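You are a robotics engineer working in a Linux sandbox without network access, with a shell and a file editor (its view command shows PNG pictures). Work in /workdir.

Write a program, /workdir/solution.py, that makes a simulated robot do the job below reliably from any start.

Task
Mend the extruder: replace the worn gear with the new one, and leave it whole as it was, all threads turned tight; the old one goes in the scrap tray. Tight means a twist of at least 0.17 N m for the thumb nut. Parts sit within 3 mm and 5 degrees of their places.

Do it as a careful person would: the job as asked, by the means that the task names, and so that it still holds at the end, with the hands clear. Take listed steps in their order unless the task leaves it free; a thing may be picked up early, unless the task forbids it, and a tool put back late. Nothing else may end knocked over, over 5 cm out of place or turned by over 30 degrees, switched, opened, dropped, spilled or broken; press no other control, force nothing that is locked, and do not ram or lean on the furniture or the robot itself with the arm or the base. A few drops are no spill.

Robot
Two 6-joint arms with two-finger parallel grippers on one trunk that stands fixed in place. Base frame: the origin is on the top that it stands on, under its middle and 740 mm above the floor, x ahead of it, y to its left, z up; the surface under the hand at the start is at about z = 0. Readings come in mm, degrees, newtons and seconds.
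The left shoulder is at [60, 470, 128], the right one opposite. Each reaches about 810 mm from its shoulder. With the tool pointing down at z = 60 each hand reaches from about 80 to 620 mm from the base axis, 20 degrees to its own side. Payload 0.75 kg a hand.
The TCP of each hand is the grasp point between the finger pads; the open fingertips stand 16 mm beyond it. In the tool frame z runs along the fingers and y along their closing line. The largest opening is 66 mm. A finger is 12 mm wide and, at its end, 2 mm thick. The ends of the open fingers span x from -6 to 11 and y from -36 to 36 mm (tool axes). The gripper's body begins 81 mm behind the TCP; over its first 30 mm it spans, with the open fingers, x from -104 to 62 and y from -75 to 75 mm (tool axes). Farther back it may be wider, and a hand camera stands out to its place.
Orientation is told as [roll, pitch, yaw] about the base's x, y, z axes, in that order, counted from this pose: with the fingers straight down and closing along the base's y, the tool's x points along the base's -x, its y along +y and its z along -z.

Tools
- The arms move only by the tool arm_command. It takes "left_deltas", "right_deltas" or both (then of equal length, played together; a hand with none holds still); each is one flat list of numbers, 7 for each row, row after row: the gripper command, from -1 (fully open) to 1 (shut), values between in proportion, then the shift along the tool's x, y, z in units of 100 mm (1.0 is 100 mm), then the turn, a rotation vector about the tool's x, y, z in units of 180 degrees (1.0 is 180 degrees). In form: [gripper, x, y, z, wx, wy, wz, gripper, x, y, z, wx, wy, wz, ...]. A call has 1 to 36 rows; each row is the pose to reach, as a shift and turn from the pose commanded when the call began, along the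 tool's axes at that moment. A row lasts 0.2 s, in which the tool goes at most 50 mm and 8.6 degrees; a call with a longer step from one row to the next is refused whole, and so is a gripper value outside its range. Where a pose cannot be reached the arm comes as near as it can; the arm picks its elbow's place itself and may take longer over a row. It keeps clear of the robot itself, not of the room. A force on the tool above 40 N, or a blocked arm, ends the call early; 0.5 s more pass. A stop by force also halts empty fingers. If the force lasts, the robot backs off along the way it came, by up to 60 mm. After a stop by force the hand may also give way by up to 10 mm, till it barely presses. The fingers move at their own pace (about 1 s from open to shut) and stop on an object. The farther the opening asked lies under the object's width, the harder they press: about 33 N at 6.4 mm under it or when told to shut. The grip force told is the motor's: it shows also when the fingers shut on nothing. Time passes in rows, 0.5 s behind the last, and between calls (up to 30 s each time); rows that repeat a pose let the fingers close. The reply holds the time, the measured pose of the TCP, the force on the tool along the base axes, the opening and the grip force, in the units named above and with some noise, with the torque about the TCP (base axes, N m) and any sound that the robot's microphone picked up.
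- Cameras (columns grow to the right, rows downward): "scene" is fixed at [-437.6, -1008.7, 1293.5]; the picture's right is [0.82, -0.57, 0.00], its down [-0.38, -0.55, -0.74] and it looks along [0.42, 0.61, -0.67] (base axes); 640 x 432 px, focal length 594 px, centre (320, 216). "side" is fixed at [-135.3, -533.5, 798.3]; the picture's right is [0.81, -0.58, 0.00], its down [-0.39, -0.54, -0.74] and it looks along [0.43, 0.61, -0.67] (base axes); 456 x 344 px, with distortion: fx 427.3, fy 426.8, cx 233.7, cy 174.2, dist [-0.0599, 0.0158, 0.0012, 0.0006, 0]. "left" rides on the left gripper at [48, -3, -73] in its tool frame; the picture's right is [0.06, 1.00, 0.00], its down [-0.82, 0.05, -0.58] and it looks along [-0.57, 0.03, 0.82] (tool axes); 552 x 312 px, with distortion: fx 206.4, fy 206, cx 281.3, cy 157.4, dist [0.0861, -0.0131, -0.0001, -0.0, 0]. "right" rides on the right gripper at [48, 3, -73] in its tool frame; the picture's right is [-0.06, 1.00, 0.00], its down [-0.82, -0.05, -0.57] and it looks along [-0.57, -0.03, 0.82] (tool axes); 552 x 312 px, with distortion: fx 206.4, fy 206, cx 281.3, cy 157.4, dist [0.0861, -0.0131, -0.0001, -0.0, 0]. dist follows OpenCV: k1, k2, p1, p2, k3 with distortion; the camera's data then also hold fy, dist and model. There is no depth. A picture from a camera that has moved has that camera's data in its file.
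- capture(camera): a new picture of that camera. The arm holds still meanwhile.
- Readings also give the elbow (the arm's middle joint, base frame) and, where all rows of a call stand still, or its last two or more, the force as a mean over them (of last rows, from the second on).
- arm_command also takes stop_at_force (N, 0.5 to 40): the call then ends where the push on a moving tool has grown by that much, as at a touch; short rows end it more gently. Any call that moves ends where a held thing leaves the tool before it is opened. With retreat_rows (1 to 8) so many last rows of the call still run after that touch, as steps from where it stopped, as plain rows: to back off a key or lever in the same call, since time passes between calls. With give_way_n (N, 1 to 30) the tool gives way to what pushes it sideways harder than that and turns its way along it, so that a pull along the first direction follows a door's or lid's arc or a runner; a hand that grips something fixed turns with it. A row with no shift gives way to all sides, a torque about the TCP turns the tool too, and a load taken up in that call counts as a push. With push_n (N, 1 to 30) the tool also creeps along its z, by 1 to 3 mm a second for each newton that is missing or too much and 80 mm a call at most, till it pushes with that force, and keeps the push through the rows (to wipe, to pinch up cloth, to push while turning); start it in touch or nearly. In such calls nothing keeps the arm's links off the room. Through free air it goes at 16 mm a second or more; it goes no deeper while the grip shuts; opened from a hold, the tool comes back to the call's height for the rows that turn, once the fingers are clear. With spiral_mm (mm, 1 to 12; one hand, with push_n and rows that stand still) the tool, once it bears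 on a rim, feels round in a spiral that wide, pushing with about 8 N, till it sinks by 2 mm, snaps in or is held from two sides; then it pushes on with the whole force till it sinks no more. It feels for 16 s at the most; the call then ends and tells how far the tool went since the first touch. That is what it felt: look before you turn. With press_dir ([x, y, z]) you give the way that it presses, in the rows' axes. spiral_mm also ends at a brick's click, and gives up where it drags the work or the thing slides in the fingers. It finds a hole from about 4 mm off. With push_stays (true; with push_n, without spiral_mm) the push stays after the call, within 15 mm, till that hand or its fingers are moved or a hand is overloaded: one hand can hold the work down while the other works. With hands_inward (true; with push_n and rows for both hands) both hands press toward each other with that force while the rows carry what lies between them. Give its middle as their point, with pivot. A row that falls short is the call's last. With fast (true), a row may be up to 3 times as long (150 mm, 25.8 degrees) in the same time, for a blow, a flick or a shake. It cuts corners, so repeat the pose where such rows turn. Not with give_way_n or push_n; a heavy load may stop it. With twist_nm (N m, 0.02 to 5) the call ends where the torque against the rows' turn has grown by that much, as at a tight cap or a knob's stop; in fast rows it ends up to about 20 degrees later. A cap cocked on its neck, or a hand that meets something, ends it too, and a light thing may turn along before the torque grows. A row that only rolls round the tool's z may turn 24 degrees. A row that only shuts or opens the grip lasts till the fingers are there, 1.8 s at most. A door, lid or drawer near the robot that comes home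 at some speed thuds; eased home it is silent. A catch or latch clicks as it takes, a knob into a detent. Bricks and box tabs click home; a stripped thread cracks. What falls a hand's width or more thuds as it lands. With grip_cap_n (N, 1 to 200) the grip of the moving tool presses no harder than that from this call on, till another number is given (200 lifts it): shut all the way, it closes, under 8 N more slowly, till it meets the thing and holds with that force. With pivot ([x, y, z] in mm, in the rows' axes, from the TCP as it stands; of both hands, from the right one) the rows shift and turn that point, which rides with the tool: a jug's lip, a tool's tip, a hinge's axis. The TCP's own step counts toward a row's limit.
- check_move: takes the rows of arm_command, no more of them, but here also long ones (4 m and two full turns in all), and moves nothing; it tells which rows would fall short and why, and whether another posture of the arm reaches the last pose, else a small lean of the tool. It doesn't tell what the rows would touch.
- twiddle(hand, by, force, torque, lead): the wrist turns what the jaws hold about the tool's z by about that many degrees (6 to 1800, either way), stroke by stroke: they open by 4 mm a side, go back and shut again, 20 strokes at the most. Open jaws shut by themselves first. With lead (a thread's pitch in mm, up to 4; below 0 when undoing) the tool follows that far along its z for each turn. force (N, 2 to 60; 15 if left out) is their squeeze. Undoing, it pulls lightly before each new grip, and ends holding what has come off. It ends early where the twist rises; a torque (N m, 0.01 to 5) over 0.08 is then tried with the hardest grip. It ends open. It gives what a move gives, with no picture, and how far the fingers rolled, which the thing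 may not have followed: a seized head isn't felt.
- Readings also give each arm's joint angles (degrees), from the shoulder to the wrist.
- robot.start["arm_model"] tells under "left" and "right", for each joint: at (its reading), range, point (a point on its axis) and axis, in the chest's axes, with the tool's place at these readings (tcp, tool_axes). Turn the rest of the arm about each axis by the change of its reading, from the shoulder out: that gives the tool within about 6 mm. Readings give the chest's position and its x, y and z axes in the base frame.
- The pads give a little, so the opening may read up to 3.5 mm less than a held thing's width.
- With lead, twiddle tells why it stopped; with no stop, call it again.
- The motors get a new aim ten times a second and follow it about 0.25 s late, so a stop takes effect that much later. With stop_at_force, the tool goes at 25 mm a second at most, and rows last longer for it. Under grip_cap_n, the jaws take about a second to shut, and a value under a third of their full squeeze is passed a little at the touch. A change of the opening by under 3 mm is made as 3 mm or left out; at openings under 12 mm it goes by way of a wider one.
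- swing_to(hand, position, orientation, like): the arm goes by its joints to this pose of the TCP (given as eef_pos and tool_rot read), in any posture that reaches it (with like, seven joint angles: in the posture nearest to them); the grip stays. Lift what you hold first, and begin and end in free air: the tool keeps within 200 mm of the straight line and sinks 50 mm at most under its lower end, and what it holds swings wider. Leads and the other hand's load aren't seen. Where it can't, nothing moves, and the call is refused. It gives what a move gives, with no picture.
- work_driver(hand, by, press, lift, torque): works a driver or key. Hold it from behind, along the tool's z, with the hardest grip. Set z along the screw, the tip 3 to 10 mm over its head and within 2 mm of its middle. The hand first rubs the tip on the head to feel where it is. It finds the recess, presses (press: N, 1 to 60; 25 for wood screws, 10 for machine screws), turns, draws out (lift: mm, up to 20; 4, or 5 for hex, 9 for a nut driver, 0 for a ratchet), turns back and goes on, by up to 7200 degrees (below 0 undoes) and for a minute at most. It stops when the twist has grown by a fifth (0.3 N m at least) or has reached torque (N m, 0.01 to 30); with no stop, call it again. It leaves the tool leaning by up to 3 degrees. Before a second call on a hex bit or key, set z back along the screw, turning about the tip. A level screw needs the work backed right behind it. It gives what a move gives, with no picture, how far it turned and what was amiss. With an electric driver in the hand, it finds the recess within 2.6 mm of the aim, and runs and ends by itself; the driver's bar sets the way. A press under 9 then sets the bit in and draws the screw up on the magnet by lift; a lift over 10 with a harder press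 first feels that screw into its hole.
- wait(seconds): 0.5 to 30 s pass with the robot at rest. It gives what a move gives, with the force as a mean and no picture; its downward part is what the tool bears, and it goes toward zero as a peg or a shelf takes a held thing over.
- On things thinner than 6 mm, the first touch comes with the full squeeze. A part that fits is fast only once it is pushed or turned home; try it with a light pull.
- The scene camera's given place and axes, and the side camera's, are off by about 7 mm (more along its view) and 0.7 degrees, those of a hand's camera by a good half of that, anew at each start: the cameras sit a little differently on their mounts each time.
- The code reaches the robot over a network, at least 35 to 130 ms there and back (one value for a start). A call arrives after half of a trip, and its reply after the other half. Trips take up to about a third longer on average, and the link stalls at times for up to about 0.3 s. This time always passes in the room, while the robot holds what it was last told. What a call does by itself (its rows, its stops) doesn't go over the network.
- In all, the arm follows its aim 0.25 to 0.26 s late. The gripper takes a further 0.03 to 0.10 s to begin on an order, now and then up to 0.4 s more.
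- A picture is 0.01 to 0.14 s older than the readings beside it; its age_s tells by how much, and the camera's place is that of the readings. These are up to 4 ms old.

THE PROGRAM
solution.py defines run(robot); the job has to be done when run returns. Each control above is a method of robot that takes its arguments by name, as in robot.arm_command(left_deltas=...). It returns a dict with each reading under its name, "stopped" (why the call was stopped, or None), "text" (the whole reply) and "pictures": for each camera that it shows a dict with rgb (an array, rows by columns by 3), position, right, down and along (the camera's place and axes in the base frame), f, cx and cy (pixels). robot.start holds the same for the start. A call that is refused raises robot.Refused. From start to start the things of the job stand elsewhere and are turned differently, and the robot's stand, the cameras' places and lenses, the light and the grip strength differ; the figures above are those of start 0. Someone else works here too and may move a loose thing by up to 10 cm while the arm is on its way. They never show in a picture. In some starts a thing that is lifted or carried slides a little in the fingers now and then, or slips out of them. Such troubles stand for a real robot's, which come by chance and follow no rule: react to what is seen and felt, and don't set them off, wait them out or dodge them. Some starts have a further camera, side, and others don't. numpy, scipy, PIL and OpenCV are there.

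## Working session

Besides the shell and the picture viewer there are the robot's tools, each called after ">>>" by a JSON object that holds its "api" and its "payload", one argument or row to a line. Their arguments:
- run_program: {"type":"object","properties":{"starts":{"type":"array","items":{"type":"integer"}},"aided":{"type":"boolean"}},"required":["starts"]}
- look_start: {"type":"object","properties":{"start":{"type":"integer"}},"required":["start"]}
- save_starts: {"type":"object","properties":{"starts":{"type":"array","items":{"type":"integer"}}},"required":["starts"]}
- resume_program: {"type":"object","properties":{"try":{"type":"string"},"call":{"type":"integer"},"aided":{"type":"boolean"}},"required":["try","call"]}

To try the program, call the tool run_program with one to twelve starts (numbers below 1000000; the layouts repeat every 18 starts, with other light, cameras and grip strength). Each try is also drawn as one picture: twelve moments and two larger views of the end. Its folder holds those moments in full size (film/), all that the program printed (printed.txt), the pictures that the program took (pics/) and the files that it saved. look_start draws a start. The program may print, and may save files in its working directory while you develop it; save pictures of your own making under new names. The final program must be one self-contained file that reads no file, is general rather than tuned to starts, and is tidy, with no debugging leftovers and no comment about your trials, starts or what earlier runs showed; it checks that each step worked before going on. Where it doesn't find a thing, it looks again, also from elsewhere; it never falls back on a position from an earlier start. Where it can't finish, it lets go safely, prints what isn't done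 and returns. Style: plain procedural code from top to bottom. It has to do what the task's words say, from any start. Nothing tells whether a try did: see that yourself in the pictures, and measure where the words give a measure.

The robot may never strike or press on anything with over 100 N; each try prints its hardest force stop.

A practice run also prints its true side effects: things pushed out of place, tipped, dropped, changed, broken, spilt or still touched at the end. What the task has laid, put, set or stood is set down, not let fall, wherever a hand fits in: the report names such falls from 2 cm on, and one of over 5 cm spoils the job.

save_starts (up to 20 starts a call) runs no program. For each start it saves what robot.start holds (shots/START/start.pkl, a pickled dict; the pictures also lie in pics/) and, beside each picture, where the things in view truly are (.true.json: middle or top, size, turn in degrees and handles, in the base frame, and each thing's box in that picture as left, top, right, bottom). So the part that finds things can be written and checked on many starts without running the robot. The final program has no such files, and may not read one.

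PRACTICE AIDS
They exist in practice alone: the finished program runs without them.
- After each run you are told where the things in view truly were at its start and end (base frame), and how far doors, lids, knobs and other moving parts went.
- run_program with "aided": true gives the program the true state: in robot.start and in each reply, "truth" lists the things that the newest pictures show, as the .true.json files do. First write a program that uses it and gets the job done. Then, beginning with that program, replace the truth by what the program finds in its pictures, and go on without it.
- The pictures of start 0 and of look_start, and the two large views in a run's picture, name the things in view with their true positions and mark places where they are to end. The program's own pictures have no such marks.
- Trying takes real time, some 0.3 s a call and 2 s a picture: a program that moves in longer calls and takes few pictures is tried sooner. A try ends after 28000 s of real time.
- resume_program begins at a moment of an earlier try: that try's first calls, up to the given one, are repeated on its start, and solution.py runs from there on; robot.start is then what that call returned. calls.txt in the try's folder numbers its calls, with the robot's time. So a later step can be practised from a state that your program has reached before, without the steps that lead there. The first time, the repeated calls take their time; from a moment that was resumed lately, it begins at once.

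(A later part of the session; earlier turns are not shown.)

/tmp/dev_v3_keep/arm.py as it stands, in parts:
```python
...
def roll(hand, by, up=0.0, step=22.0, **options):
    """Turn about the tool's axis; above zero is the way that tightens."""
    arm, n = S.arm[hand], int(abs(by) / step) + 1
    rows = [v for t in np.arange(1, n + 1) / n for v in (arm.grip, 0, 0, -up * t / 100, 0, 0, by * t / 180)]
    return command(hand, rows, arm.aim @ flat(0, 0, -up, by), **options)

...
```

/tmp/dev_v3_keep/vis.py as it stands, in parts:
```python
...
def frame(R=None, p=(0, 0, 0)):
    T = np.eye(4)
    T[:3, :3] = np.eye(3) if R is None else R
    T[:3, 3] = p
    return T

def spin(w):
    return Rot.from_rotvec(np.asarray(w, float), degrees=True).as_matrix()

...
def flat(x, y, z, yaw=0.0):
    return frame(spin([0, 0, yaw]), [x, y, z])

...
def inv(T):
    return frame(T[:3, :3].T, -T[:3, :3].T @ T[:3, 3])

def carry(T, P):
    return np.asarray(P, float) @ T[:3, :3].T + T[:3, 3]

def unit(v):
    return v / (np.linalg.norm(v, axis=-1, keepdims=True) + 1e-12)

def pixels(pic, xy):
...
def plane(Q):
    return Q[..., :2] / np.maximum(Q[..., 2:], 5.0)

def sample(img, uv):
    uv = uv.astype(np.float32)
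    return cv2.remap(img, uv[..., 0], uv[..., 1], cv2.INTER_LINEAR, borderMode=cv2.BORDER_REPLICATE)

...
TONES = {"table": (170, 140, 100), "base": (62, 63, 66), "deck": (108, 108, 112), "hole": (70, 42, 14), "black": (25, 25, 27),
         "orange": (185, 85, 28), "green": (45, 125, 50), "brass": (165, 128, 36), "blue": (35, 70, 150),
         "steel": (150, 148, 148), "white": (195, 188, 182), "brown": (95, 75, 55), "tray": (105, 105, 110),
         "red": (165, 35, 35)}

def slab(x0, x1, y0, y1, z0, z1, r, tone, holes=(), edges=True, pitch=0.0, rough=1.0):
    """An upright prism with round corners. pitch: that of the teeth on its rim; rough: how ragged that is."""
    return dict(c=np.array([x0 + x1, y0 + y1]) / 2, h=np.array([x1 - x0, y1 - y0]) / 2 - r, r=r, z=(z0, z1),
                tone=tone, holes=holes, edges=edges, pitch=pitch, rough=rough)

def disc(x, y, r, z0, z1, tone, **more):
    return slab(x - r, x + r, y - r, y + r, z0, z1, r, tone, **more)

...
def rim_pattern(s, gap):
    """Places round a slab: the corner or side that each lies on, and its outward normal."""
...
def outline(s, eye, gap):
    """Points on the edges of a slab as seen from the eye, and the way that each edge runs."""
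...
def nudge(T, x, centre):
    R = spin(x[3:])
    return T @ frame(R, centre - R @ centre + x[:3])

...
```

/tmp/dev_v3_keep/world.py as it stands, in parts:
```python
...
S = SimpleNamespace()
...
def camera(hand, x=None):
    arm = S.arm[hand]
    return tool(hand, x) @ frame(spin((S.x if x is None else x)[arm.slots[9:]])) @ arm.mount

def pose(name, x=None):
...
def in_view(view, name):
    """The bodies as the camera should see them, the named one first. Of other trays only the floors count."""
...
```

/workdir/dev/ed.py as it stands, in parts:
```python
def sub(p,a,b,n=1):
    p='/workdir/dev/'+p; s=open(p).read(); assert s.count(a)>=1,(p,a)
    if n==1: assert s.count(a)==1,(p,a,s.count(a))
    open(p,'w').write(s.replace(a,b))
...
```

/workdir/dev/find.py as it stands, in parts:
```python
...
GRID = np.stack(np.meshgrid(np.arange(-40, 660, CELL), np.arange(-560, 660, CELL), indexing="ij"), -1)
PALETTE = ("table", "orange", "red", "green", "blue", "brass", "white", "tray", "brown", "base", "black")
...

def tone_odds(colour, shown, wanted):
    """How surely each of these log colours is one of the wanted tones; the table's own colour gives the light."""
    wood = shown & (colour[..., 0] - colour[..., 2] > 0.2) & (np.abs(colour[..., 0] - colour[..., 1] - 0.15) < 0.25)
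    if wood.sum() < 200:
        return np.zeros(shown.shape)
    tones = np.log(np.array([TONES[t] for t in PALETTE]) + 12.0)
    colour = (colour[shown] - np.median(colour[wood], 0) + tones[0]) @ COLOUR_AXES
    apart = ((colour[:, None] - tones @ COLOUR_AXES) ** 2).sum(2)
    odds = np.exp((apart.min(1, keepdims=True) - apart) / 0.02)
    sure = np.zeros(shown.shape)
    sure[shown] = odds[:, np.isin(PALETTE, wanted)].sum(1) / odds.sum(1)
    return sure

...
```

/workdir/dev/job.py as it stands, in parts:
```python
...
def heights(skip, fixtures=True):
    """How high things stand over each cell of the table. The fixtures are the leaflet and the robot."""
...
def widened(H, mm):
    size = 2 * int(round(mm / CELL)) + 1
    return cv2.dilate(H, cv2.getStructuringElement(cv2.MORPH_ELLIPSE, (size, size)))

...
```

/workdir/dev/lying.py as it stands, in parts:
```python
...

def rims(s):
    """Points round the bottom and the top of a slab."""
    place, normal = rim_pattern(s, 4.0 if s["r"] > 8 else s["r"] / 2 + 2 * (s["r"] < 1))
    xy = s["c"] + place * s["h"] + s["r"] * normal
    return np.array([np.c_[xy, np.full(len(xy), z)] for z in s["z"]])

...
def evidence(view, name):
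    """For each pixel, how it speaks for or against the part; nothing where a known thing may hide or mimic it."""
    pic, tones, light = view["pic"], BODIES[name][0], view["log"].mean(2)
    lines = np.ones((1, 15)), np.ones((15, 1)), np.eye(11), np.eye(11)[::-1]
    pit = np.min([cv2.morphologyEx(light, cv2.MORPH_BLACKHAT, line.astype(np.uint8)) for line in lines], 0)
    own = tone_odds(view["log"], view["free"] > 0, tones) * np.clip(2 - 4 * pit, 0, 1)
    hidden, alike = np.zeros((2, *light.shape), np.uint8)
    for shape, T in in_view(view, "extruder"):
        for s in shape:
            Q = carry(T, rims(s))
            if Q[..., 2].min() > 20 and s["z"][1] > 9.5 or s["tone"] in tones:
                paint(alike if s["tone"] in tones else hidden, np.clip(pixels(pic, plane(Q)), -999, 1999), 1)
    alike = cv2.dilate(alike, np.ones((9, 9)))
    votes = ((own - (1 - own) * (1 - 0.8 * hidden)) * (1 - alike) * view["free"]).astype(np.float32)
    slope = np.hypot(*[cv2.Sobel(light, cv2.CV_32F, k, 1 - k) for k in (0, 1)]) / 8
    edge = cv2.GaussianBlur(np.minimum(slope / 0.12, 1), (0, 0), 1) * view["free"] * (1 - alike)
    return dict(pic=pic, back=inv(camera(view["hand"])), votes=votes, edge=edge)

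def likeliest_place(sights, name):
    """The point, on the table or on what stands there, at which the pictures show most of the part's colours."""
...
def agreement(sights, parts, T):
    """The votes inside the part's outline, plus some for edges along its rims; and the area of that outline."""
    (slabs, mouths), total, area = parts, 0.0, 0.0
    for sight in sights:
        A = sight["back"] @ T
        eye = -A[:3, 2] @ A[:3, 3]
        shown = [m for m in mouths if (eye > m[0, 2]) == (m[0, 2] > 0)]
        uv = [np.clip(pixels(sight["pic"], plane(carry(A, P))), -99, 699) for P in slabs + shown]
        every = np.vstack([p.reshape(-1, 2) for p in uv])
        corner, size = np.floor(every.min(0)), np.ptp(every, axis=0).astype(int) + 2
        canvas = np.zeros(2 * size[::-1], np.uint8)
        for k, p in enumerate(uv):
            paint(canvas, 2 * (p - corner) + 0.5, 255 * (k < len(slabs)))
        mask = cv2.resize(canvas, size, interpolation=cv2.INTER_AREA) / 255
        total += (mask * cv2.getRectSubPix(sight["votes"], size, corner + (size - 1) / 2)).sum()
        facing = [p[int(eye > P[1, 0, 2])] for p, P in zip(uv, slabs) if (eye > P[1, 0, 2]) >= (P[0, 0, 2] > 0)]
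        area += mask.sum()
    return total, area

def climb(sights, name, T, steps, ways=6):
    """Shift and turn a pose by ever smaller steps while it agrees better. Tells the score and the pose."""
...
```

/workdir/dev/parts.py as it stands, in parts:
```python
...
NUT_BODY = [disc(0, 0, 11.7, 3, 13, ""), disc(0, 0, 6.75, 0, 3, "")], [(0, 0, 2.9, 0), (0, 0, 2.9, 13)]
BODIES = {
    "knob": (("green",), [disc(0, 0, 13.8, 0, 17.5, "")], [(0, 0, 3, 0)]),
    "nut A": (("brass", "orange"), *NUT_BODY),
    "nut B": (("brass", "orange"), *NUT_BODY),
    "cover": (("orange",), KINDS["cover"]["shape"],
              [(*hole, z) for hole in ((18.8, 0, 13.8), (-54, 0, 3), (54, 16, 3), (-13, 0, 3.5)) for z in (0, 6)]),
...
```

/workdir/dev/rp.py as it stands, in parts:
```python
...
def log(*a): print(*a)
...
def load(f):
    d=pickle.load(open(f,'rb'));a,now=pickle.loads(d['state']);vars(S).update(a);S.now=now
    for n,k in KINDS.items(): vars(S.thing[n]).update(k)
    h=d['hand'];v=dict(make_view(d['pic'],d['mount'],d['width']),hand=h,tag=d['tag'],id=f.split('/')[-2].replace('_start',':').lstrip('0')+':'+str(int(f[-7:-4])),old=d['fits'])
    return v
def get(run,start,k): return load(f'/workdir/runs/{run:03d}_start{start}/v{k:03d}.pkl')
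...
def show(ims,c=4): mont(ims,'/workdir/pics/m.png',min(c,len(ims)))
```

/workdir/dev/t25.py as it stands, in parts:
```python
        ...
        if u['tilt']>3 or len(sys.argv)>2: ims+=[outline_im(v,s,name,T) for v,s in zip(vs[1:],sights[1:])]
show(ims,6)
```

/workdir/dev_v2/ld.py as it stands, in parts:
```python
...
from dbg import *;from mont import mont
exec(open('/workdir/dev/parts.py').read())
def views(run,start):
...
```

View /workdir/pics/m.png

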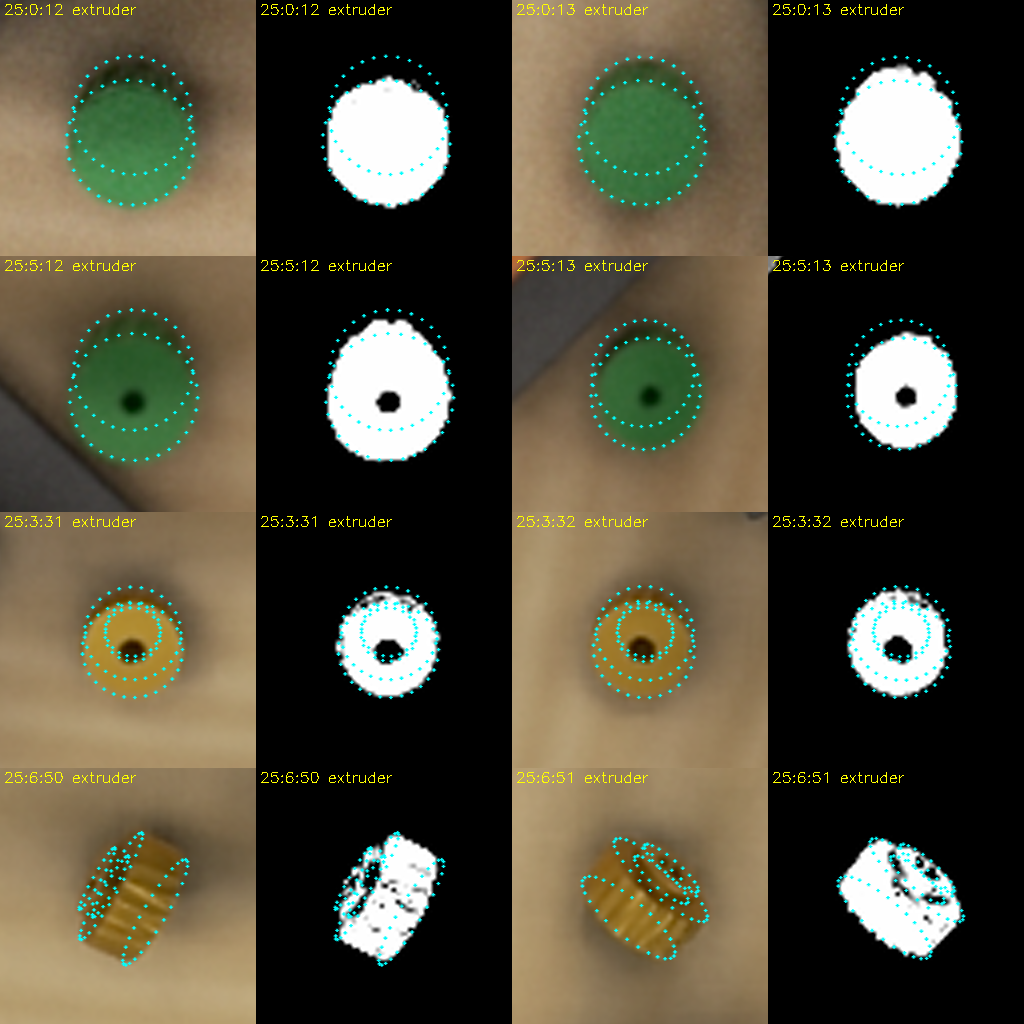

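```bash
cd /workdir/dev && cat > t27.py <<'EOF'
from rp import *
for name in ('knob','nut A','nut B'):
  for st in (0,1,3,6,9):
    d=pickle.load(open(f'/workdir/runs/025_start{st}/drop_{name}.pkl','rb')); u=d['truth']
    if u['tilt']: continue
    sights=[];vs=[]
    for k in d['ks'][1:]:
        v=get(25,st,k); vs.append(v); sights.append(evidence(v,name))
    sc,p=likeliest_place(sights,name)
    a,b,T=climb(sights,name,flat(*p)@flat(0,0,-8.5),(2,1,.5,.25),3); out=[]
    for v,s in zip(vs,sights):
        A=s['back']@T; eye=inv(A)[:3,3]; e=unit(eye[:2]); r=BODIES[name][1][0]['r']
        c=v['log']; wood=(v['free']>0)&(c[...,0]-c[...,2]>.2)&(np.abs(c[...,0]-c[...,1]-.15)<.25)
        col=sample(c,pixels(v['pic'],plane(carry(A,[[*(r*e),8]])))[None])[0,0]-np.median(c[wood],0)+np.log(np.array(TONES['table'])+12.)
        out.append((np.exp(col)-12).round().astype(int).tolist())
    print(name,st,out)
EOF
python3 t27.py
```

```text
knob 0 [[24, 29, 15], [33, 50, 19], [22, 38, 16]]
knob 1 [[49, 69, 33], [38, 42, 20], [30, 43, 19]]
knob 3 [[28, 36, 17], [37, 51, 24], [26, 39, 19]]
knob 6 [[34, 57, 24], [46, 71, 32], [32, 34, 16]]
knob 9 [[159, 73, 25], [26, 51, 26], [19, 32, 16]]
nut A 0 [[93, 64, 32], [108, 73, 35], [74, 45, 14]]
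nut A 3 [[83, 53, 17], [85, 54, 21], [72, 41, 6]]
nut A 6 [[95, 58, 18], [100, 62, 17], [78, 51, 20]]
nut A 9 [[72, 43, 12], [89, 57, 27], [63, 35, 2]]
nut B 0 [[85, 53, 16], [92, 57, 22], [62, 38, 10]]
nut B 3 [[94, 58, 13], [102, 63, 17], [62, 38, 14]]
nut B 9 [[90, 56, 19], [95, 56, 15], [57, 32, 5]]
```

```bash
cd /workdir/dev && python3 - <<'EOF'
from ed import sub, between
sub('vis.py','''         "red": (165, 35, 35)}''','''         "red": (165, 35, 35), "olive": (32, 46, 21), "amber": (82, 51, 15)}''')
sub('find.py','''    tones = np.log(np.array([TONES[t] for t in PALETTE]) + 12.0)
''','''    names = list(dict.fromkeys(PALETTE + wanted))
    tones = np.log(np.array([TONES[t] for t in names]) + 12.0)
''')
sub('find.py','np.isin(PALETTE, wanted)','np.isin(names, wanted)')
sub('find.py','def tone_odds(colour, shown, wanted):','def tone_odds(colour, shown, *wanted):')
sub('lying.py','view["free"] > 0, tones)','view["free"] > 0, *tones)')
sub('parts.py','("green",)','("green", "olive")')
sub('parts.py','"nut A": (("brass", "orange"), *NUT_BODY)','"nut A": (("brass", "amber", "orange"), *NUT_BODY)')
sub('parts.py','"nut B": (("brass", "orange"), *NUT_BODY)','"nut B": (("brass", "amber", "orange"), *NUT_BODY)')
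sub('parts.py','"cover": (("orange",),','"cover": (("orange", "amber"),')
sub('lying.py','''        facing = [p[int(eye > P[1, 0, 2])] for p, P in zip(uv, slabs) if (eye > P[1, 0, 2]) >= (P[0, 0, 2] > 0)]
''','''        end = int(eye > slabs[0][:, 0, 2].mean())
        for p, P in zip(uv, slabs):
            if (P[end, 0, 2] - slabs[0][end, 0, 2]) * (end - 0.5) >= 0:
                lengths = np.linalg.norm(p[end] - np.roll(p[end], 1, 0), axis=1)
                total += EDGE * lengths @ (sample(sight["edge"], p[end][None])[0] - 0.4)
''')
sub('lying.py','def rims(s):','EDGE = 1.5\ndef rims(s):')
EOF
cat > f25.sh <<'EOF'
python3 t25.py "$@" 2>&1 | cut -c1-260 | paste - - | awk -F'\t' '{print $2, $1}' | sed 's/| first.*fit /fit /; s/truth//; s/\.0//g' | cut -c1-170
EOF
sh f25.sh nut,knob
```

```text
0 knob  [308, 184, 9] 0 fit 0.95 [-25 -1.54 -12] tilt 1 2s    fits [(3150, 0), (3150, 0), (3148, 0), (3147, 1), (3140, 3), (3136, 0), (3012, 179), (3009, 178)]
0 nut A  [115, 223, 7] 0 fit 0.91 [-1.6  -0.97 -1.39] tilt 2 3s    fits [(2559, 1), (2558, 2), (2556, 4), (2553, 4), (2534, 7), (2509, 176), (2507, 176), (2507, 177)]
0 nut B  [365, 136, 7] 0 fit 0.87 [-1.56 -1.1  -0.94] tilt 6 3s    fits [(2247, 6), (2243, 6), (2243, 4), (2239, 2), (2238, 3), (2238, 4), (2209, 2), (2143, 174)]
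1 knob  [153, 203, 9] 0 fit 0.87 [-4.87 -1.16 -0.77] tilt 1 2s    fits [(2870, 0), (2868, 2), (2863, 1), (2860, 2), (2854, 1), (2734, 177), (2731, 178), (2720, 177)]
1 nut A  [379, 348, 7] 180 fit 0.83 [-4.79 -0.31 -3.12] tilt 178 3s    fits [(1992, 178), (1991, 176), (1991, 177), (1991, 177), (1991, 177), (1991, 177), (1987, 176), (1
1 nut B  [425, 114, 12] 90 fit 0.67 [-54  1.43 -1.32] tilt 89 3s    fits [(708, 89), (706, 90), (706, 90), (706, 88), (705, 89), (704, 89), (703, 91), (695, 89)]
2 knob  [284, 105, 14] 90 fit 0.97 [-4.4  -0.71  0.57] tilt 88 2s    fits [(2651, 87), (2645, 88), (2642, 88), (2635, 89), (2620, 91), (2619, 90), (2616, 91), (2614, 92)]
2 nut A  [368, 213, 7] 0 fit 0.86 [-41  0.93 -1.51] tilt 4 3s    fits [(1766, 3), (1766, 2), (1765, 2), (1763, 6), (1761, 5), (1761, 0), (1760, 4), (1694, 175)]
2 nut B  [241, 63, 7] 0 fit 0.79 [-4.24  0.24 -1.23] tilt 4 3s    fits [(1869, 4), (1866, 3), (1860, 5), (1845, 8), (1812, 174), (1810, 174), (1808, 173), (1805, 175)]
3 knob  [286, 184, 9] 0 fit 0.91 [ 3.57  0.23 -0.31] tilt 3 2s    fits [(2694, 2), (2694, 1), (2692, 1), (2692, 3), (2692, 2), (2691, 2), (2689, 3), (2570, 178)]
3 nut A  [220, 241, 7] 0 fit 0.79 [ 3.76  0.65 -0.62] tilt 1 3s    fits [(1452, 1), (1449, 1), (1448, 1), (1446, 1), (1445, 4), (1440, 3), (1439, 3), (1369, 174)]
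3 nut B  [325, 230, 7] 0 fit 0.83 [ 4.18  0.71 -1.15] tilt 3 3s    fits [(1847, 2), (1845, 3), (1845, 5), (1845, 1), (1842, 3), (1842, 4), (1838, 3), (1837, 0)]
5 knob  [218, 109, 9] 180 fit 0.88 [-5.11 -2.41  0.79] tilt 179 2s    fits [(2219, 178), (2215, 177), (2215, 177), (2214, 179), (2211, 177), (2196, 1), (2188, 0), (2187, 
5 nut A  [313, 212, 7] 0 fit 0.88 [-3.99 -2.53 -1.22] tilt 3 3s    fits [(2174, 3), (2172, 3), (2169, 3), (2169, 4), (2165, 5), (2165, 4), (2061, 177), (2055, 172)]
5 nut B  [202, 191, 7] 180 fit 0.83 [-5.48 -1.18 -1.39] tilt 177 3s    fits [(1991, 176), (1989, 176), (1988, 175), (1988, 176), (1987, 175), (1987, 174), (1985, 178), (1
6 knob  [219, 114, 9] 0 fit 0.88 [6.25 0.92 01] tilt 3 2s    fits [(2718, 2), (2717, 1), (2717, 2), (2707, 2), (2704, 1), (2704, 2), (2589, 178), (2579, 177)]
6 nut A  [182, 93, 7] 0 fit 0.81 [ 6.29  1.23 -1.42] tilt 4 3s    fits [(1923, 3), (1921, 2), (1921, 5), (1920, 1), (1919, 3), (1919, 3), (1919, 3), (1909, 5)]
6 nut B  [362, 277, 12] 90 fit 0.72 [ 4.91  3.69 -09] tilt 86 3s    fits [(1389, 86), (1388, 86), (1385, 86), (1385, 86), (1385, 87), (1381, 86), (1378, 86), (1377, 86)]
9 knob  [291, 169, 19] 0 fit 0.66 [ 4.19 -0.45  0.33] tilt 3 2s    fits [(1396, 2), (1395, 2), (1394, 2), (1392, 1), (1341, 178), (1340, 177), (1335, 174), (1333, 176)]
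9 nut A  [314, 210, 7] 0 fit 0.89 [ 5.29 -0.94 -0.24] tilt 3 2s    fits [(1409, 2), (1408, 4), (1406, 1), (1406, 4), (1406, 0), (1406, 3), (1405, 1), (1395, 5)]
9 nut B  [364, 138, 7] 0 fit 0.87 [ 59  0.42 -0.67] tilt 5 3s    fits [(1893, 5), (1890, 5), (1889, 5), (1888, 7), (1886, 6), (1886, 4), (1885, 7), (1883, 6)]
```

```bash
cd /workdir/dev && python3 - <<'EOF'
from ed import sub, between
sub('lying.py','''        for p, P in zip(uv, slabs):
            if (P[end, 0, 2] - slabs[0][end, 0, 2]) * (end - 0.5) >= 0:
                lengths = np.linalg.norm(p[end] - np.roll(p[end], 1, 0), axis=1)
                total += EDGE * lengths @ (sample(sight["edge"], p[end][None])[0] - 0.4)
''','''        facing = [p[end] for p, P in zip(uv, slabs) if (P[end, 0, 2] - slabs[0][end, 0, 2]) * (end - 0.5) >= 0]
        for p in facing + uv[len(slabs):]:
            total += EDGE * np.linalg.norm(p - np.roll(p, 1, 0), axis=1) @ (sample(sight["edge"], p[None])[0] - 0.4)
''')
sub('parts.py','17.5, "")], [(0, 0, 3, 0)]','17.5, "")], [(0, 0, 2.6, 0)]')
sub('t25.py',"show(ims,6)","show(ims,6 if len(ims)<30 else 9)")
EOF
sed -i 's/; s\/\\.0\/\/g//' f25.sh; (sh f25.sh nut,knob | awk '{print}' | sed 's/\[[^]]*\] \([0-9]*\) fit/\1 fit/; s/\[[^]]*\] tilt/tilt/' | grep -E " (90|180) fit|knob" > /tmp/a.txt; cat /tmp/a.txt; sh f25.sh cover,lever,worn,new)
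```

```text
0 knob  0 fit 0.95 tilt 1 2s    fits [(3150, 0), (3150, 0), (3148, 0), (3147, 1), (3140, 3), (3136, 0), (3029, 178), (3027, 178)]
1 knob  0 fit 0.87 tilt 1 2s    fits [(2870, 0), (2868, 2), (2863, 1), (2860, 2), (2854, 1), (2737, 178), (2731, 178), (2726, 176)
1 nut A  180 fit 0.85 tilt 177 3s    fits [(2050, 177), (2047, 177), (2047, 176), (2045, 177), (2045, 176), (2039, 179), (2039, 17
1 nut B  90 fit 0.69 tilt 90 3s    fits [(728, 90), (725, 91), (724, 89), (724, 89), (721, 89), (717, 90), (710, 91), (693, 88)]
2 knob  90 fit 0.98 tilt 89 2s    fits [(2660, 88), (2658, 88), (2653, 89), (2652, 89), (2649, 89), (2627, 91), (2622, 90), (2616
3 knob  0 fit 0.91 tilt 3 2s    fits [(2694, 2), (2694, 1), (2692, 1), (2692, 3), (2692, 2), (2691, 2), (2689, 3), (2573, 176)]
5 knob  180 fit 0.89 tilt 178 2s    fits [(2274, 178), (2273, 179), (2273, 178), (2272, 178), (2272, 177), (2271, 179), (2270, 177
5 nut B  180 fit 0.85 tilt 175 3s    fits [(2041, 174), (2040, 175), (2039, 176), (2038, 176), (2038, 175), (2037, 174), (1951, 9)
6 knob  0 fit 0.88 tilt 3 2s    fits [(2718, 2), (2717, 1), (2717, 2), (2707, 2), (2704, 1), (2704, 2), (2590, 178), (2587, 178)]
6 nut B  90 fit 0.73 tilt 87 3s    fits [(1423, 87), (1423, 85), (1423, 85), (1422, 86), (1421, 85), (1417, 86), (1416, 84), (141
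9 knob  0 fit 0.66 tilt 3 2s    fits [(1396, 2), (1395, 2), (1394, 2), (1392, 1), (1337, 178), (1336, 176), (1335, 175), (1334, 1
0 cover  [373.0, 185.0, 3.0] 0 fit 0.91 [-2.19 -0.95 -0.89] tilt 1 6s    fits [(31973, 1), (31939, 0), (31914, 0), (31646, 179), (31628, 179), (31560, 179), (25765, 177),
0 lever  [209.0, 93.0, 36.0] 61 fit 0.73 [ 3.66 -7.55  2.97] tilt 91 6s    fits [(3469, 90), (3468, 90), (3467, 90), (3466, 90), (3355, 83), (3343, 91), (3324, 91), (3322
0 new gear  [296.0, 257.0, 11.0] 0 fit 0.74 [ 0.2  -1.73  0.07] tilt 1 4s    fits [(5928, 0), (5927, 0), (5926, 0), (5922, 1), (5919, 0), (5919, 1), (5919, 1), (5914, 0)]
0 worn gear  [62.0, 45.0, 11.0] 0 fit 0.70 [-72.55 -66.77   6.67] tilt 130 4s    fits [(2120, 129), (2116, 135), (2113, 127), (2113, 131), (2112, 130), (2110, 129), (2106
1 cover  [245.0, 239.0, 9.0] 13 fit 0.94 [-3.91  0.76 -1.25] tilt 14 6s    fits [(26641, 14), (26637, 14), (26625, 14), (26619, 14), (26340, 165), (26338, 165), (26336, 1
1 lever  [282.0, 73.0, 11.0] 8 fit 0.79 [-10.87  -4.54  -0.71] tilt 12 5s    fits [(5401, 12), (5398, 13), (5380, 14), (4760, 162), (4520, 100), (4508, 79), (4382, 79), (
1 new gear  [261.0, 299.0, 14.0] 7 fit 0.79 [-4.62  0.66  0.04] tilt 9 4s    fits [(6262, 8), (6262, 7), (6261, 7), (6261, 8), (6261, 7), (6260, 7), (6259, 8), (6259, 8)]
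1 worn gear  [144.0, 199.0, 29.0] 0 fit 0.95 [-3.88  0.71  0.49] tilt 4 4s    fits [(7597, 4), (7597, 3), (7597, 4), (7597, 3), (7591, 4), (7590, 2), (7577, 4), (7568, 5)
2 cover  [268.0, 169.0, 16.0] 168 fit 0.91 [-5.21  0.8  -0.52] tilt 169 6s    fits [(31496, 168), (31482, 168), (31480, 168), (31189, 11), (31186, 11), (31158, 11), (2627
2 lever  [215.0, 83.0, 10.0] 26 fit 0.85 [-1.82 -6.47  3.27] tilt 26 5s    fits [(7904, 26), (7897, 25), (7881, 30), (7327, 157), (6270, 142), (6015, 84), (5891, 94), (58
2 new gear  [305.0, 183.0, 12.0] 140 fit 0.77 [-4.38 -0.64  1.57] tilt 138 3s    fits [(5282, 137), (5282, 137), (5281, 137), (5280, 137), (5279, 138), (5278, 138), (5269
2 worn gear  [247.0, 165.0, 18.0] 12 fit 0.81 [-5.58 -0.11  0.37] tilt 7 3s    fits [(6786, 7), (6785, 6), (6784, 5), (6782, 6), (6781, 6), (6775, 7), (6746, 10), (6733, 
3 cover  [109.0, 159.0, 10.0] 9 fit 0.68 [ 3.98  1.17 -1.11] tilt 10 7s    fits [(27176, 9), (27160, 10), (26972, 169), (26913, 169), (26910, 169), (21186, 11), (21110, 1
3 lever  [306.0, 131.0, 12.0] 8 fit 0.73 [10.86 -6.55 -0.4 ] tilt 15 5s    fits [(3877, 14), (3875, 16), (3384, 91), (3374, 92), (3365, 169), (3244, 88), (3234, 91), (321
3 new gear  [261.0, 159.0, 17.0] 17 fit 0.67 [158.05 -14.22  22.44] tilt 134 5s    fits [(8049, 134), (8049, 130), (8046, 136), (8046, 134), (8044, 131), (8043, 132), (80
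3 worn gear  [267.0, 197.0, 12.0] 140 fit 0.68 [-21.33  -2.73  56.32] tilt 14 4s    fits [(6952, 14), (6943, 14), (6939, 14), (6840, 170), (6828, 167), (6794, 13), (6433,
5 cover  [193.0, 140.0, 12.0] 159 fit 0.96 [-4.36 -1.3   0.34] tilt 158 6s    fits [(33256, 158), (33234, 157), (32804, 22), (32794, 22), (28500, 21), (28495, 21), (28483
5 lever  [164.0, 129.0, 19.0] 21 fit 0.71 [-10.6   -7.11  -0.02] tilt 22 6s    fits [(5932, 21), (5269, 96), (5168, 83), (5165, 83), (5063, 80), (5017, 95), (5000, 95), (
5 new gear  [201.0, 140.0, 23.0] 15 fit 0.53 [-4.54 -2.12 -0.3 ] tilt 18 4s    fits [(3999, 18), (3998, 18), (3996, 18), (3996, 19), (3994, 18), (3994, 18), (3991, 19), (
5 worn gear  [172.0, 172.0, 17.0] 15 fit 0.95 [-7.35 -2.4   2.89] tilt 11 3s    fits [(7565, 10), (7565, 11), (7562, 11), (7561, 8), (7557, 11), (7555, 9), (7534, 12), (7
9 cover  [158.0, 194.0, 3.0] 0 fit 0.84 [ 5.82  1.2  -0.83] tilt 1 6s    fits [(22176, 0), (22171, 0), (22165, 0), (21891, 179), (21886, 179), (21880, 179), (17536, 0), (
9 lever  [364.0, 198.0, 6.0] 0 fit 0.70 [ 5.19 -7.75 -0.28] tilt 1 5s    fits [(5099, 0), (5087, 1), (5066, 4), (4566, 174), (4443, 67), (4434, 65), (4378, 109), (4371, 1
9 new gear  [289.0, 289.0, 27.0] 0 fit 0.34 [-44.42 -82.74  47.09] tilt 50 4s    fits [(8788, 50), (8785, 48), (8722, 60), (8714, 58), (8670, 44), (8652, 136), (8651, 137
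9 worn gear  [313.0, 113.0, 18.0] 19 fit 0.91 [4.98 1.26 0.73] tilt 18 4s    fits [(4007, 18), (4007, 18), (3995, 20), (3986, 19), (3975, 19), (3934, 169), (3930, 168), (
```

View /workdir/pics/m.png

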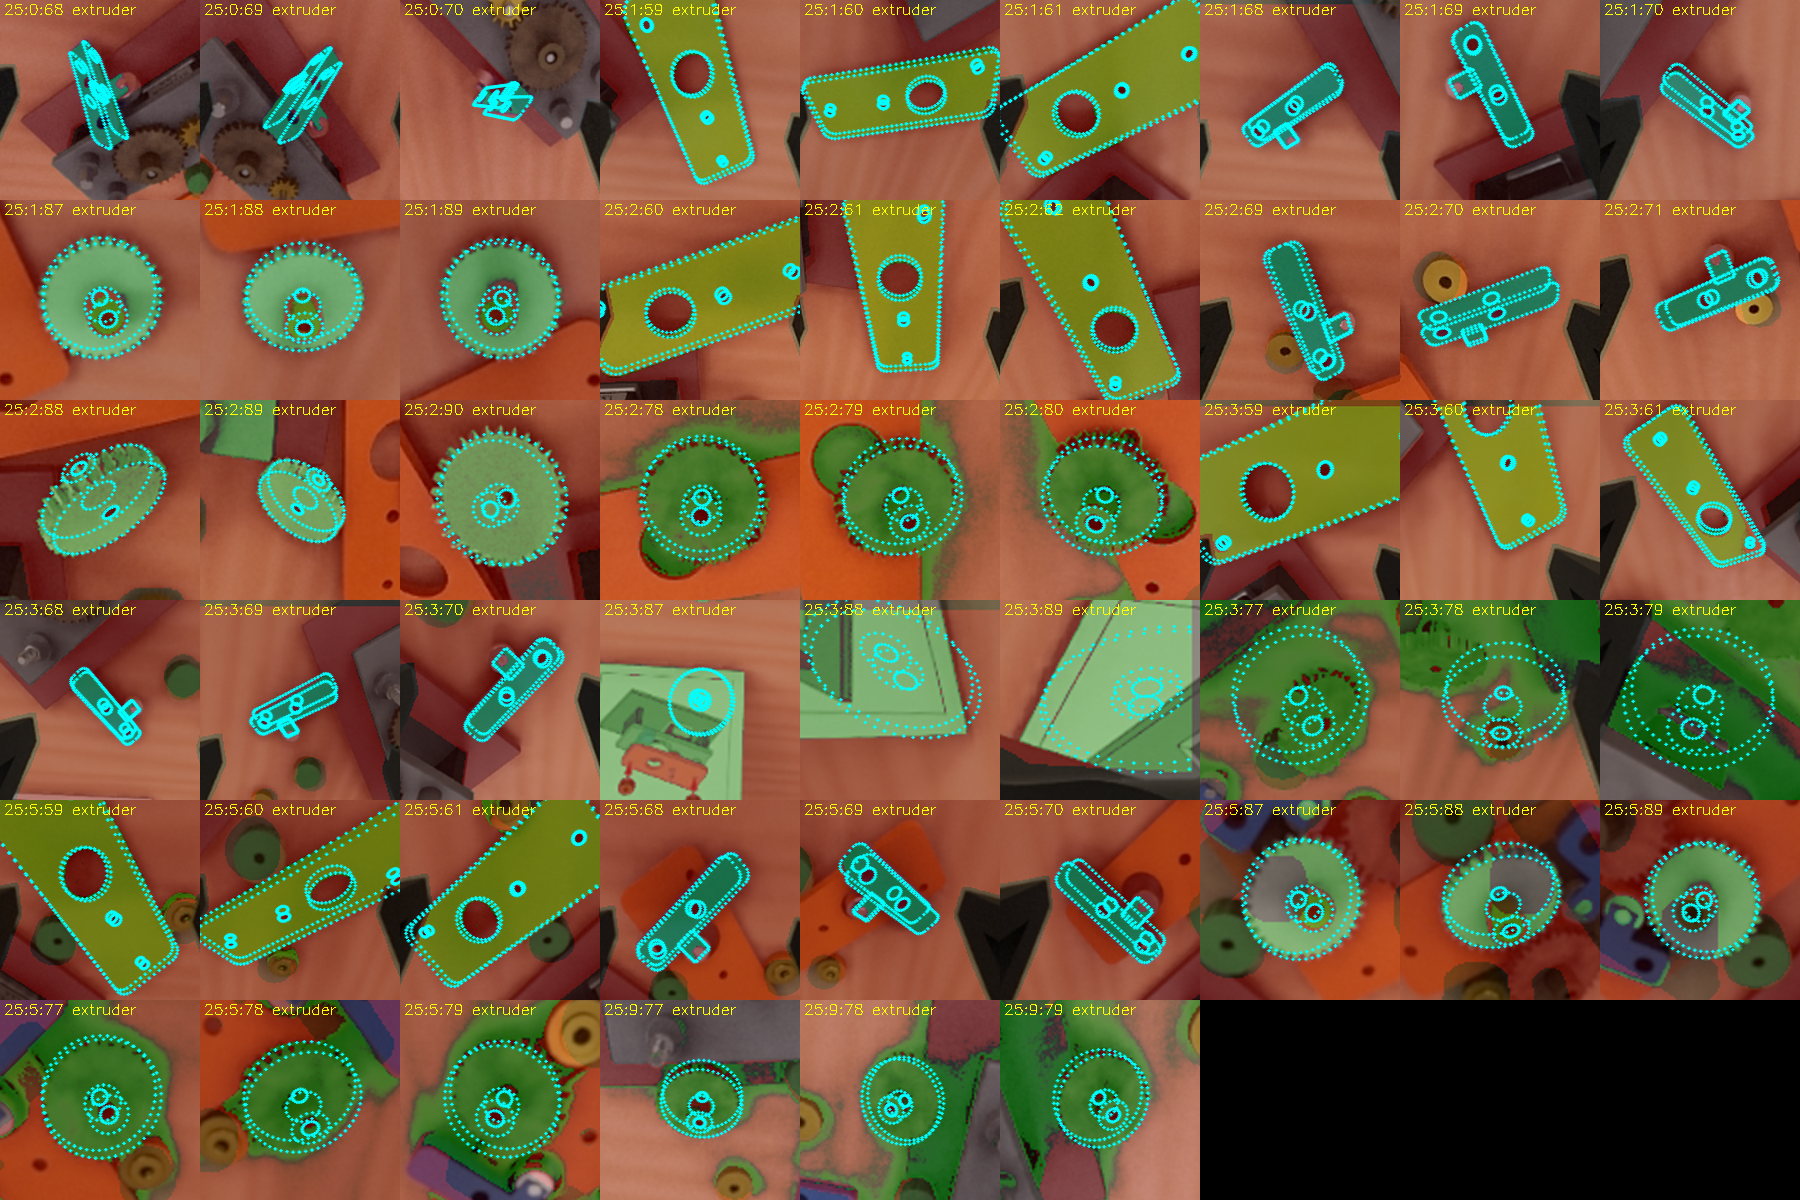

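```bash
cd /workdir/dev && cat > lying.py <<'EOF'
# ---------------------------------------------------------------- seeing how a fallen part lies

def rims(s):
    """Points round the bottom and the top of a slab."""
    place, normal = rim_pattern(s, np.clip(s["r"] / 2, 1.5, 4) if s["r"] > 1 else 4)
    xy = s["c"] + place * s["h"] + s["r"] * normal
    return np.array([np.c_[xy, np.full(len(xy), z)] for z in s["z"]])

def paint(canvas, uv, value):
    cv2.fillConvexPoly(canvas, cv2.convexHull(np.round(16 * uv.reshape(-1, 2)).astype(np.int32)), value, shift=4)

def evidence(view, name):
    """For each pixel, how it speaks for or against the part; nothing where a known thing may hide or mimic it."""
    pic, tones, light, back = view["pic"], BODIES[name][0], view["log"].mean(2), inv(camera(view["hand"]))
    hidden, alike = np.zeros((2, *light.shape), np.uint8)
    known = [(carry(back, np.dstack([GRID, S.leaflet])[S.leaflet > 15]), alike)]
    for shape, T in in_view(view, "extruder"):
        known += [(carry(T, rims(s)), alike if s["tone"] in tones else hidden)
                  for s in shape if s["tone"] in tones or s["z"][1] > 9.5]
    for Q, canvas in known:
        if (Q[..., 2] > 20).any():
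            paint(canvas, np.clip(pixels(pic, plane(Q[Q[..., 2] > 20])), -999, 1999), 1)
    open_view = view["free"] * (1 - cv2.dilate(alike, np.ones((9, 9))))
    lines = np.ones((1, 15)), np.ones((15, 1)), np.eye(11), np.eye(11)[::-1]
    pit = np.min([cv2.morphologyEx(light, cv2.MORPH_BLACKHAT, line.astype(np.uint8)) for line in lines], 0)
    own = tone_odds(view["log"], view["free"] > 0, *tones) * np.clip(2 - 4 * pit, 0, 1)
    slope = np.hypot(*[cv2.Sobel(light, cv2.CV_32F, k, 1 - k) for k in (0, 1)]) / 8
    edge = cv2.GaussianBlur(np.minimum(slope / 0.12, 1), (0, 0), 1) * open_view
    if "gear" in name:
        own *= np.clip(cv2.GaussianBlur(edge ** 2, (0, 0), 8) / TEX - 0.5, 0, 1)
    votes = (own - (1 - own) * (1 - 0.8 * hidden)) * open_view
    return dict(pic=pic, back=back, votes=votes.astype(np.float32), edge=edge)
TEX = 0.06
def likeliest_place(sights, name):
    """The point, on the table or on what stands there, at which the pictures show a patch of the part's size."""
    top = widened(heights([name], False), 30)[::2, ::2] + 25
    P = np.vstack([np.c_[GRID[::2, ::2][top > z], np.full((top > z).sum(), z)] for z in range(8, 110, 6)])
    total = -0.001 * P[:, 2]
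    for sight in sights:
        Q = carry(sight["back"], P)
        u, v = np.round(pixels(sight["pic"], plane(Q)).T).astype(int)
        shown = (Q[:, 2] > 30) & (u >= 0) & (v >= 0) & (u < sight["votes"].shape[1]) & (v < sight["votes"].shape[0])
        blur = np.log2(0.45 * np.ptp(rims(BODIES[name][1][0])[..., :2], axis=(0, 1)).min() / 2 * sight["pic"]["f"] / Q[shown, 2])
        soft = np.array([cv2.GaussianBlur(np.maximum(sight["votes"], 0), (0, 0), 2.0 ** k) for k in range(7)])
        k = np.clip(np.round(blur), 0, 4).astype(int)
        total[shown] += (soft[k, v[shown], u[shown]] - 0.8 * soft[k + 2, v[shown], u[shown]]) / len(sights)
    return total.max(), P[total.argmax()]

def agreement(sights, slabs, mouths, T):
    """The votes inside the part's outline, plus some for edges along its rims; and the area of that outline."""
    total = area = 0.0
    for sight in sights:
        A = sight["back"] @ T
        end = int(-A[:3, 2] @ A[:3, 3] > slabs[0][:, 0, 2].mean())
        shown = [P for P in mouths if (P[0, 2] > 0) == end]
        uv = [np.clip(pixels(sight["pic"], plane(carry(A, P))), -99, 699) for P in slabs + shown]
        every = np.vstack([p.reshape(-1, 2) for p in uv])
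        corner, size = np.floor(every.min(0)), np.ptp(every, axis=0).astype(int) + 2
        canvas = np.zeros(2 * size[::-1], np.uint8)
        for k, p in enumerate(uv):
            paint(canvas, 2 * (p - corner) + 0.5, 255 * (k < len(slabs)))
        mask = cv2.resize(canvas, size, interpolation=cv2.INTER_AREA) / 255
        total += (mask * cv2.getRectSubPix(sight["votes"], size, corner + (size - 1) / 2)).sum()
        area += mask.sum()
        facing = [p[end] for p, P in zip(uv, slabs) if (P[end, 0, 2] - slabs[0][end, 0, 2]) * (end - 0.5) >= 0]
        for p in facing + uv[len(slabs):]:
            total += 1.5 * np.linalg.norm(p - np.roll(p, 1, 0), axis=1) @ (sample(sight["edge"], p[None])[0] - 0.4)
    return total, area

def climb(sights, name, T, steps, ways=6):
    """Shift, and with six ways turn, a pose by ever smaller steps while it agrees better: score, share, pose."""
    slabs = [rims(s) for s in BODIES[name][1]]
    mouths = [rims(disc(x, y, r, z, z, ""))[0] for x, y, r, z in BODIES[name][2]]
    centre, size = slabs[0].mean((0, 1)), np.ptp(slabs[0], axis=(0, 1))
    moves = np.diag(np.r_[1, 1, 1, 115 / size[1], 115 / size[0], 115 / size.max()])[:ways]
    best, area = agreement(sights, slabs, mouths, T)
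    for step in steps:
        before = -np.inf
        while best > before:
            before = best
            for way in np.r_[moves, -moves]:
                U = nudge(T, way * step, centre)
                score, covered = agreement(sights, slabs, mouths, U)
                if score > best:
                    best, area, T = score, covered, U
    return best, best / (area + 1), T

def how_it_lies(sights, name, place):
    """How well a part fits that lies anyhow near that place, up to about 1, and its pose."""
    tilts = (0, 90, 180) if S.thing[name].period else (0, 45, 90, 135, 180)
    starts = [flat(*place, yaw) @ frame(spin([0, tilt, 0])) @ frame(p=-rims(BODIES[name][1][0]).mean((0, 1)))
              for tilt in tilts for yaw in range(0, 360, 45) if tilt % 180 or S.thing[name].period or not yaw]
    fits = sorted((climb(sights, name, T, (4, 2)) for T in starts), key=lambda fit: -fit[0])
    fits = sorted((climb(sights, name, T, (1, 0.5, 0.25)) for _, _, T in fits[:10]), key=lambda fit: -fit[0])
    log('   fits', [(int(a), int(np.degrees(np.arccos(T[2, 2])))) for a, b, T in fits])
    return fits[0][1:]
EOF
sed -i 's/s\/| first.\*fit \/fit \/; //' f25.sh
sh f25.sh worn,new | sed 's/fits.*//' ; cp ../pics/m.png ../pics/m2.png;  sh f25.sh nut,knob,lever,cover | sed 's/fits.*//; s/ \[[^]]*\]//'
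```

```text
0 new gear  [296.0, 257.0, 11.0] 0 | first 0.63 [ -26. -137.   -3.] vote 0.54 [-1. -2. -3.] fit 0.74 [ 0.19 -1.73 -0.22] tilt 1 4s    
0 worn gear  [62.0, 45.0, 11.0] 0 | first 0.38 [143.  25.  -3.] vote 0.44 [-82. -70.  -3.] fit 0.71 [-72.73 -66.57   5.78] tilt 132 4s    
1 new gear  [261.0, 299.0, 14.0] 7 | first 0.63 [-11.  -4.  -6.] vote 0.56 [-6. -4. -6.] fit 0.79 [-4.62  0.66  0.04] tilt 9 4s    
1 worn gear  [144.0, 199.0, 29.0] 0 | first 0.65 [-14.   6. -21.] vote 0.62 [  1.   6. -21.] fit 0.95 [-4.06  0.52  0.23] tilt 3 4s    
2 new gear  [305.0, 183.0, 12.0] 140 | first 0.58 [-5.  7. -4.] vote 0.54 [ 0.  2. -4.] fit 0.74 [-4.35 -0.76  1.51] tilt 138 4s    
2 worn gear  [247.0, 165.0, 18.0] 12 | first 0.66 [-12.   0. -10.] vote 0.60 [ -7.   0. -10.] fit 0.81 [-5.84 -0.1   0.37] tilt 6 3s    
3 new gear  [261.0, 159.0, 17.0] 17 | first 0.65 [259.   6.  -9.] vote 0.43 [169.   6.  -9.] fit 0.27 [175.63  -4.17   4.65] tilt 123 3s    
3 worn gear  [267.0, 197.0, 12.0] 140 | first 0.66 [ 8.  3. -4.] vote 0.60 [ 3.  8. -4.] fit 0.88 [-5.22  1.9  23.01] tilt 17 3s    
5 new gear  [201.0, 140.0, 23.0] 15 | first 0.64 [  34. -150.  -15.] vote 0.38 [  4.   5. -15.] fit 0.53 [-4.53 -1.9  -0.36] tilt 19 3s    
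5 worn gear  [172.0, 172.0, 17.0] 15 | first 0.70 [-12.  -7.  -9.] vote 0.67 [-7. -2. -9.] fit 0.95 [-7.38 -2.66  2.69] tilt 10 3s    
9 new gear  [289.0, 289.0, 27.0] 0 | first 0.61 [  -9. -129.  -19.] vote 0.44 [ 16. -14. -19.] fit 0.25 [5.43 1.43 0.83] tilt 1 4s    
9 worn gear  [313.0, 113.0, 18.0] 19 | first 0.59 [  2.   2. -10.] vote 0.58 [-8. 12.  8.] fit 0.85 [-1.12  2.   -9.24] tilt 167 3s    
0 cover  0 | first 0.66 [-33.  20.  23.] vote 0.69 [-28.  20.   5.] fit 0.91 [-2.08 -0.86 -0.71] tilt 0 7s    
0 knob  0 | first 0.77 [ 2.  1. -1.] vote 0.77 [-3. -4. -1.] fit 0.95 [-2.05 -1.54 -1.02] tilt 1 2s    
0 lever  61 | first 0.69 [ -4. -18. -28.] vote 0.58 [ -4. -18. -28.] fit 0.76 [ 3.75 -7.48  0.62] tilt 62 5s    
0 nut A  0 | first 0.63 [-5. -3.  1.] vote 0.63 [ 0. -3.  1.] fit 0.93 [-1.6  -0.97 -1.39] tilt 2 3s    
0 nut B  0 | first 0.64 [-5. -1.  1.] vote 0.64 [ 0. -1.  1.] fit 0.88 [-1.61 -1.26 -0.83] tilt 5 3s    
1 cover  13 | first 0.69 [30. 16. -1.] vote 0.69 [25. 11. -1.] fit 0.94 [-3.9   0.78 -1.59] tilt 14 7s    
1 knob  0 | first 0.77 [-3. -3. -1.] vote 0.76 [-3. -3. -1.] fit 0.87 [-4.87 -1.16 -0.77] tilt 1 2s    
1 lever  8 | first 0.72 [-27.  17.  -3.] vote 0.67 [-32.  17.   3.] fit 0.79 [-10.93  -4.5   -0.6 ] tilt 10 5s    
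1 nut A  180 | first 0.36 [-4. -8.  1.] vote 0.60 [-4.  2.  1.] fit 0.85 [-4.85 -0.21 -2.99] tilt 179 3s    
1 nut B  90 | first 0.31 [ 5.  6. -4.] vote 0.63 [-5.  1.  2.] fit 0.69 [-5.01  1.32 -1.04] tilt 90 3s    
2 cover  168 | first 0.66 [ 22. -44.  -8.] vote 0.67 [-18.  31.  -8.] fit 0.91 [-5.18  0.87 -0.35] tilt 168 8s    
2 knob  90 | first 0.75 [ 1.  0. -6.] vote 0.71 [-4.  0.  0.] fit 0.98 [-4.41 -0.64  0.32] tilt 89 2s    
2 lever  26 | first 0.71 [-25. -18.  -2.] vote 0.68 [-30. -18.  -2.] fit 0.85 [-1.85 -6.58  3.41] tilt 26 6s    
2 nut A  0 | first 0.62 [-8.  2.  7.] vote 0.60 [-3.  2.  1.] fit 0.88 [-3.94  0.87 -1.53] tilt 3 2s    
2 nut B  0 | first 0.55 [-6.  2.  1.] vote 0.56 [-6. -3.  1.] fit 0.81 [-4.16  0.33 -1.1 ] tilt 5 3s    
3 cover  9 | first 0.63 [ 21. -49.  -2.] vote 0.67 [-9. 36. -2.] fit 0.68 [ 4.14  1.23 -0.69] tilt 10 9s    
3 knob  0 | first 0.79 [ 4.  1. -1.] vote 0.76 [ 4.  1. -1.] fit 0.91 [ 3.57  0.23 -0.31] tilt 3 2s    
3 lever  8 | first 0.71 [19.  4.  2.] vote 0.70 [-11. -26.   2.] fit 0.76 [10.65 -6.05  0.8 ] tilt 92 6s    
3 nut A  0 | first 0.61 [ 0. -1.  7.] vote 0.61 [ 0. -1.  1.] fit 0.81 [ 3.76  0.65 -0.62] tilt 1 3s    
3 nut B  0 | first 0.06 [ -45. -335.    1.] vote 0.63 [5. 0. 1.] fit 0.85 [ 4.43  0.58 -0.87] tilt 1 3s    
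5 cover  159 | first 0.66 [32. 20. -4.] vote 0.69 [22. 15. -4.] fit 0.96 [-4.42 -1.32  0.06] tilt 158 7s    
5 knob  180 | first 0.68 [-8. -4. -1.] vote 0.68 [-8. -4. -1.] fit 0.89 [-5.13 -2.63  0.61] tilt 179 2s    
5 lever  21 | first 0.72 [-29.  11. -11.] vote 0.67 [-29.  11.  -5.] fit 0.73 [-11.33  -7.46   2.39] tilt 95 5s    
5 nut A  0 | first 0.67 [-8. -2.  1.] vote 0.65 [-3. -2.  1.] fit 0.90 [-3.99 -2.53 -1.22] tilt 3 3s    
5 nut B  180 | first 0.63 [-7. -1.  1.] vote 0.63 [-7. -1.  1.] fit 0.85 [-5.56 -0.88 -1.04] tilt 175 3s    
6 knob  0 | first 0.78 [6. 1. 5.] vote 0.77 [ 6.  1. -1.] fit 0.88 [6.25 0.92 0.01] tilt 3 2s    
6 nut A  0 | first 0.62 [ 3. -3.  1.] vote 0.61 [8. 2. 1.] fit 0.83 [ 6.35  1.04 -1.5 ] tilt 4 3s    
6 nut B  90 | first 0.44 [ 8.  8. -4.] vote 0.53 [ 3.  8. -4.] fit 0.73 [ 4.93  3.78 -0.09] tilt 87 3s    
9 cover  0 | first 0.70 [ 7. 36.  5.] vote 0.69 [ 7. 26.  5.] fit 0.84 [ 5.85  1.25 -0.85] tilt 0 7s    
9 knob  0 | first 0.47 [19.  1. -5.] vote 0.49 [4. 1. 1.] fit 0.66 [ 4.08 -0.53  0.2 ] tilt 2 2s    
9 lever  0 | first 0.72 [-19.  -8.   2.] vote 0.67 [-24.  -8.   2.] fit 0.64 [ 5.25 -6.95 -0.16] tilt 171 6s    
9 nut A  0 | first 0.66 [1. 0. 1.] vote 0.63 [ 1. -5.  1.] fit 0.91 [ 5.07 -0.82 -0.3 ] tilt 2 3s    
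9 nut B  0 | first 0.63 [1. 2. 1.] vote 0.63 [6. 2. 1.] fit 0.89 [ 5.41  0.37 -0.82] tilt 7 3s    
```

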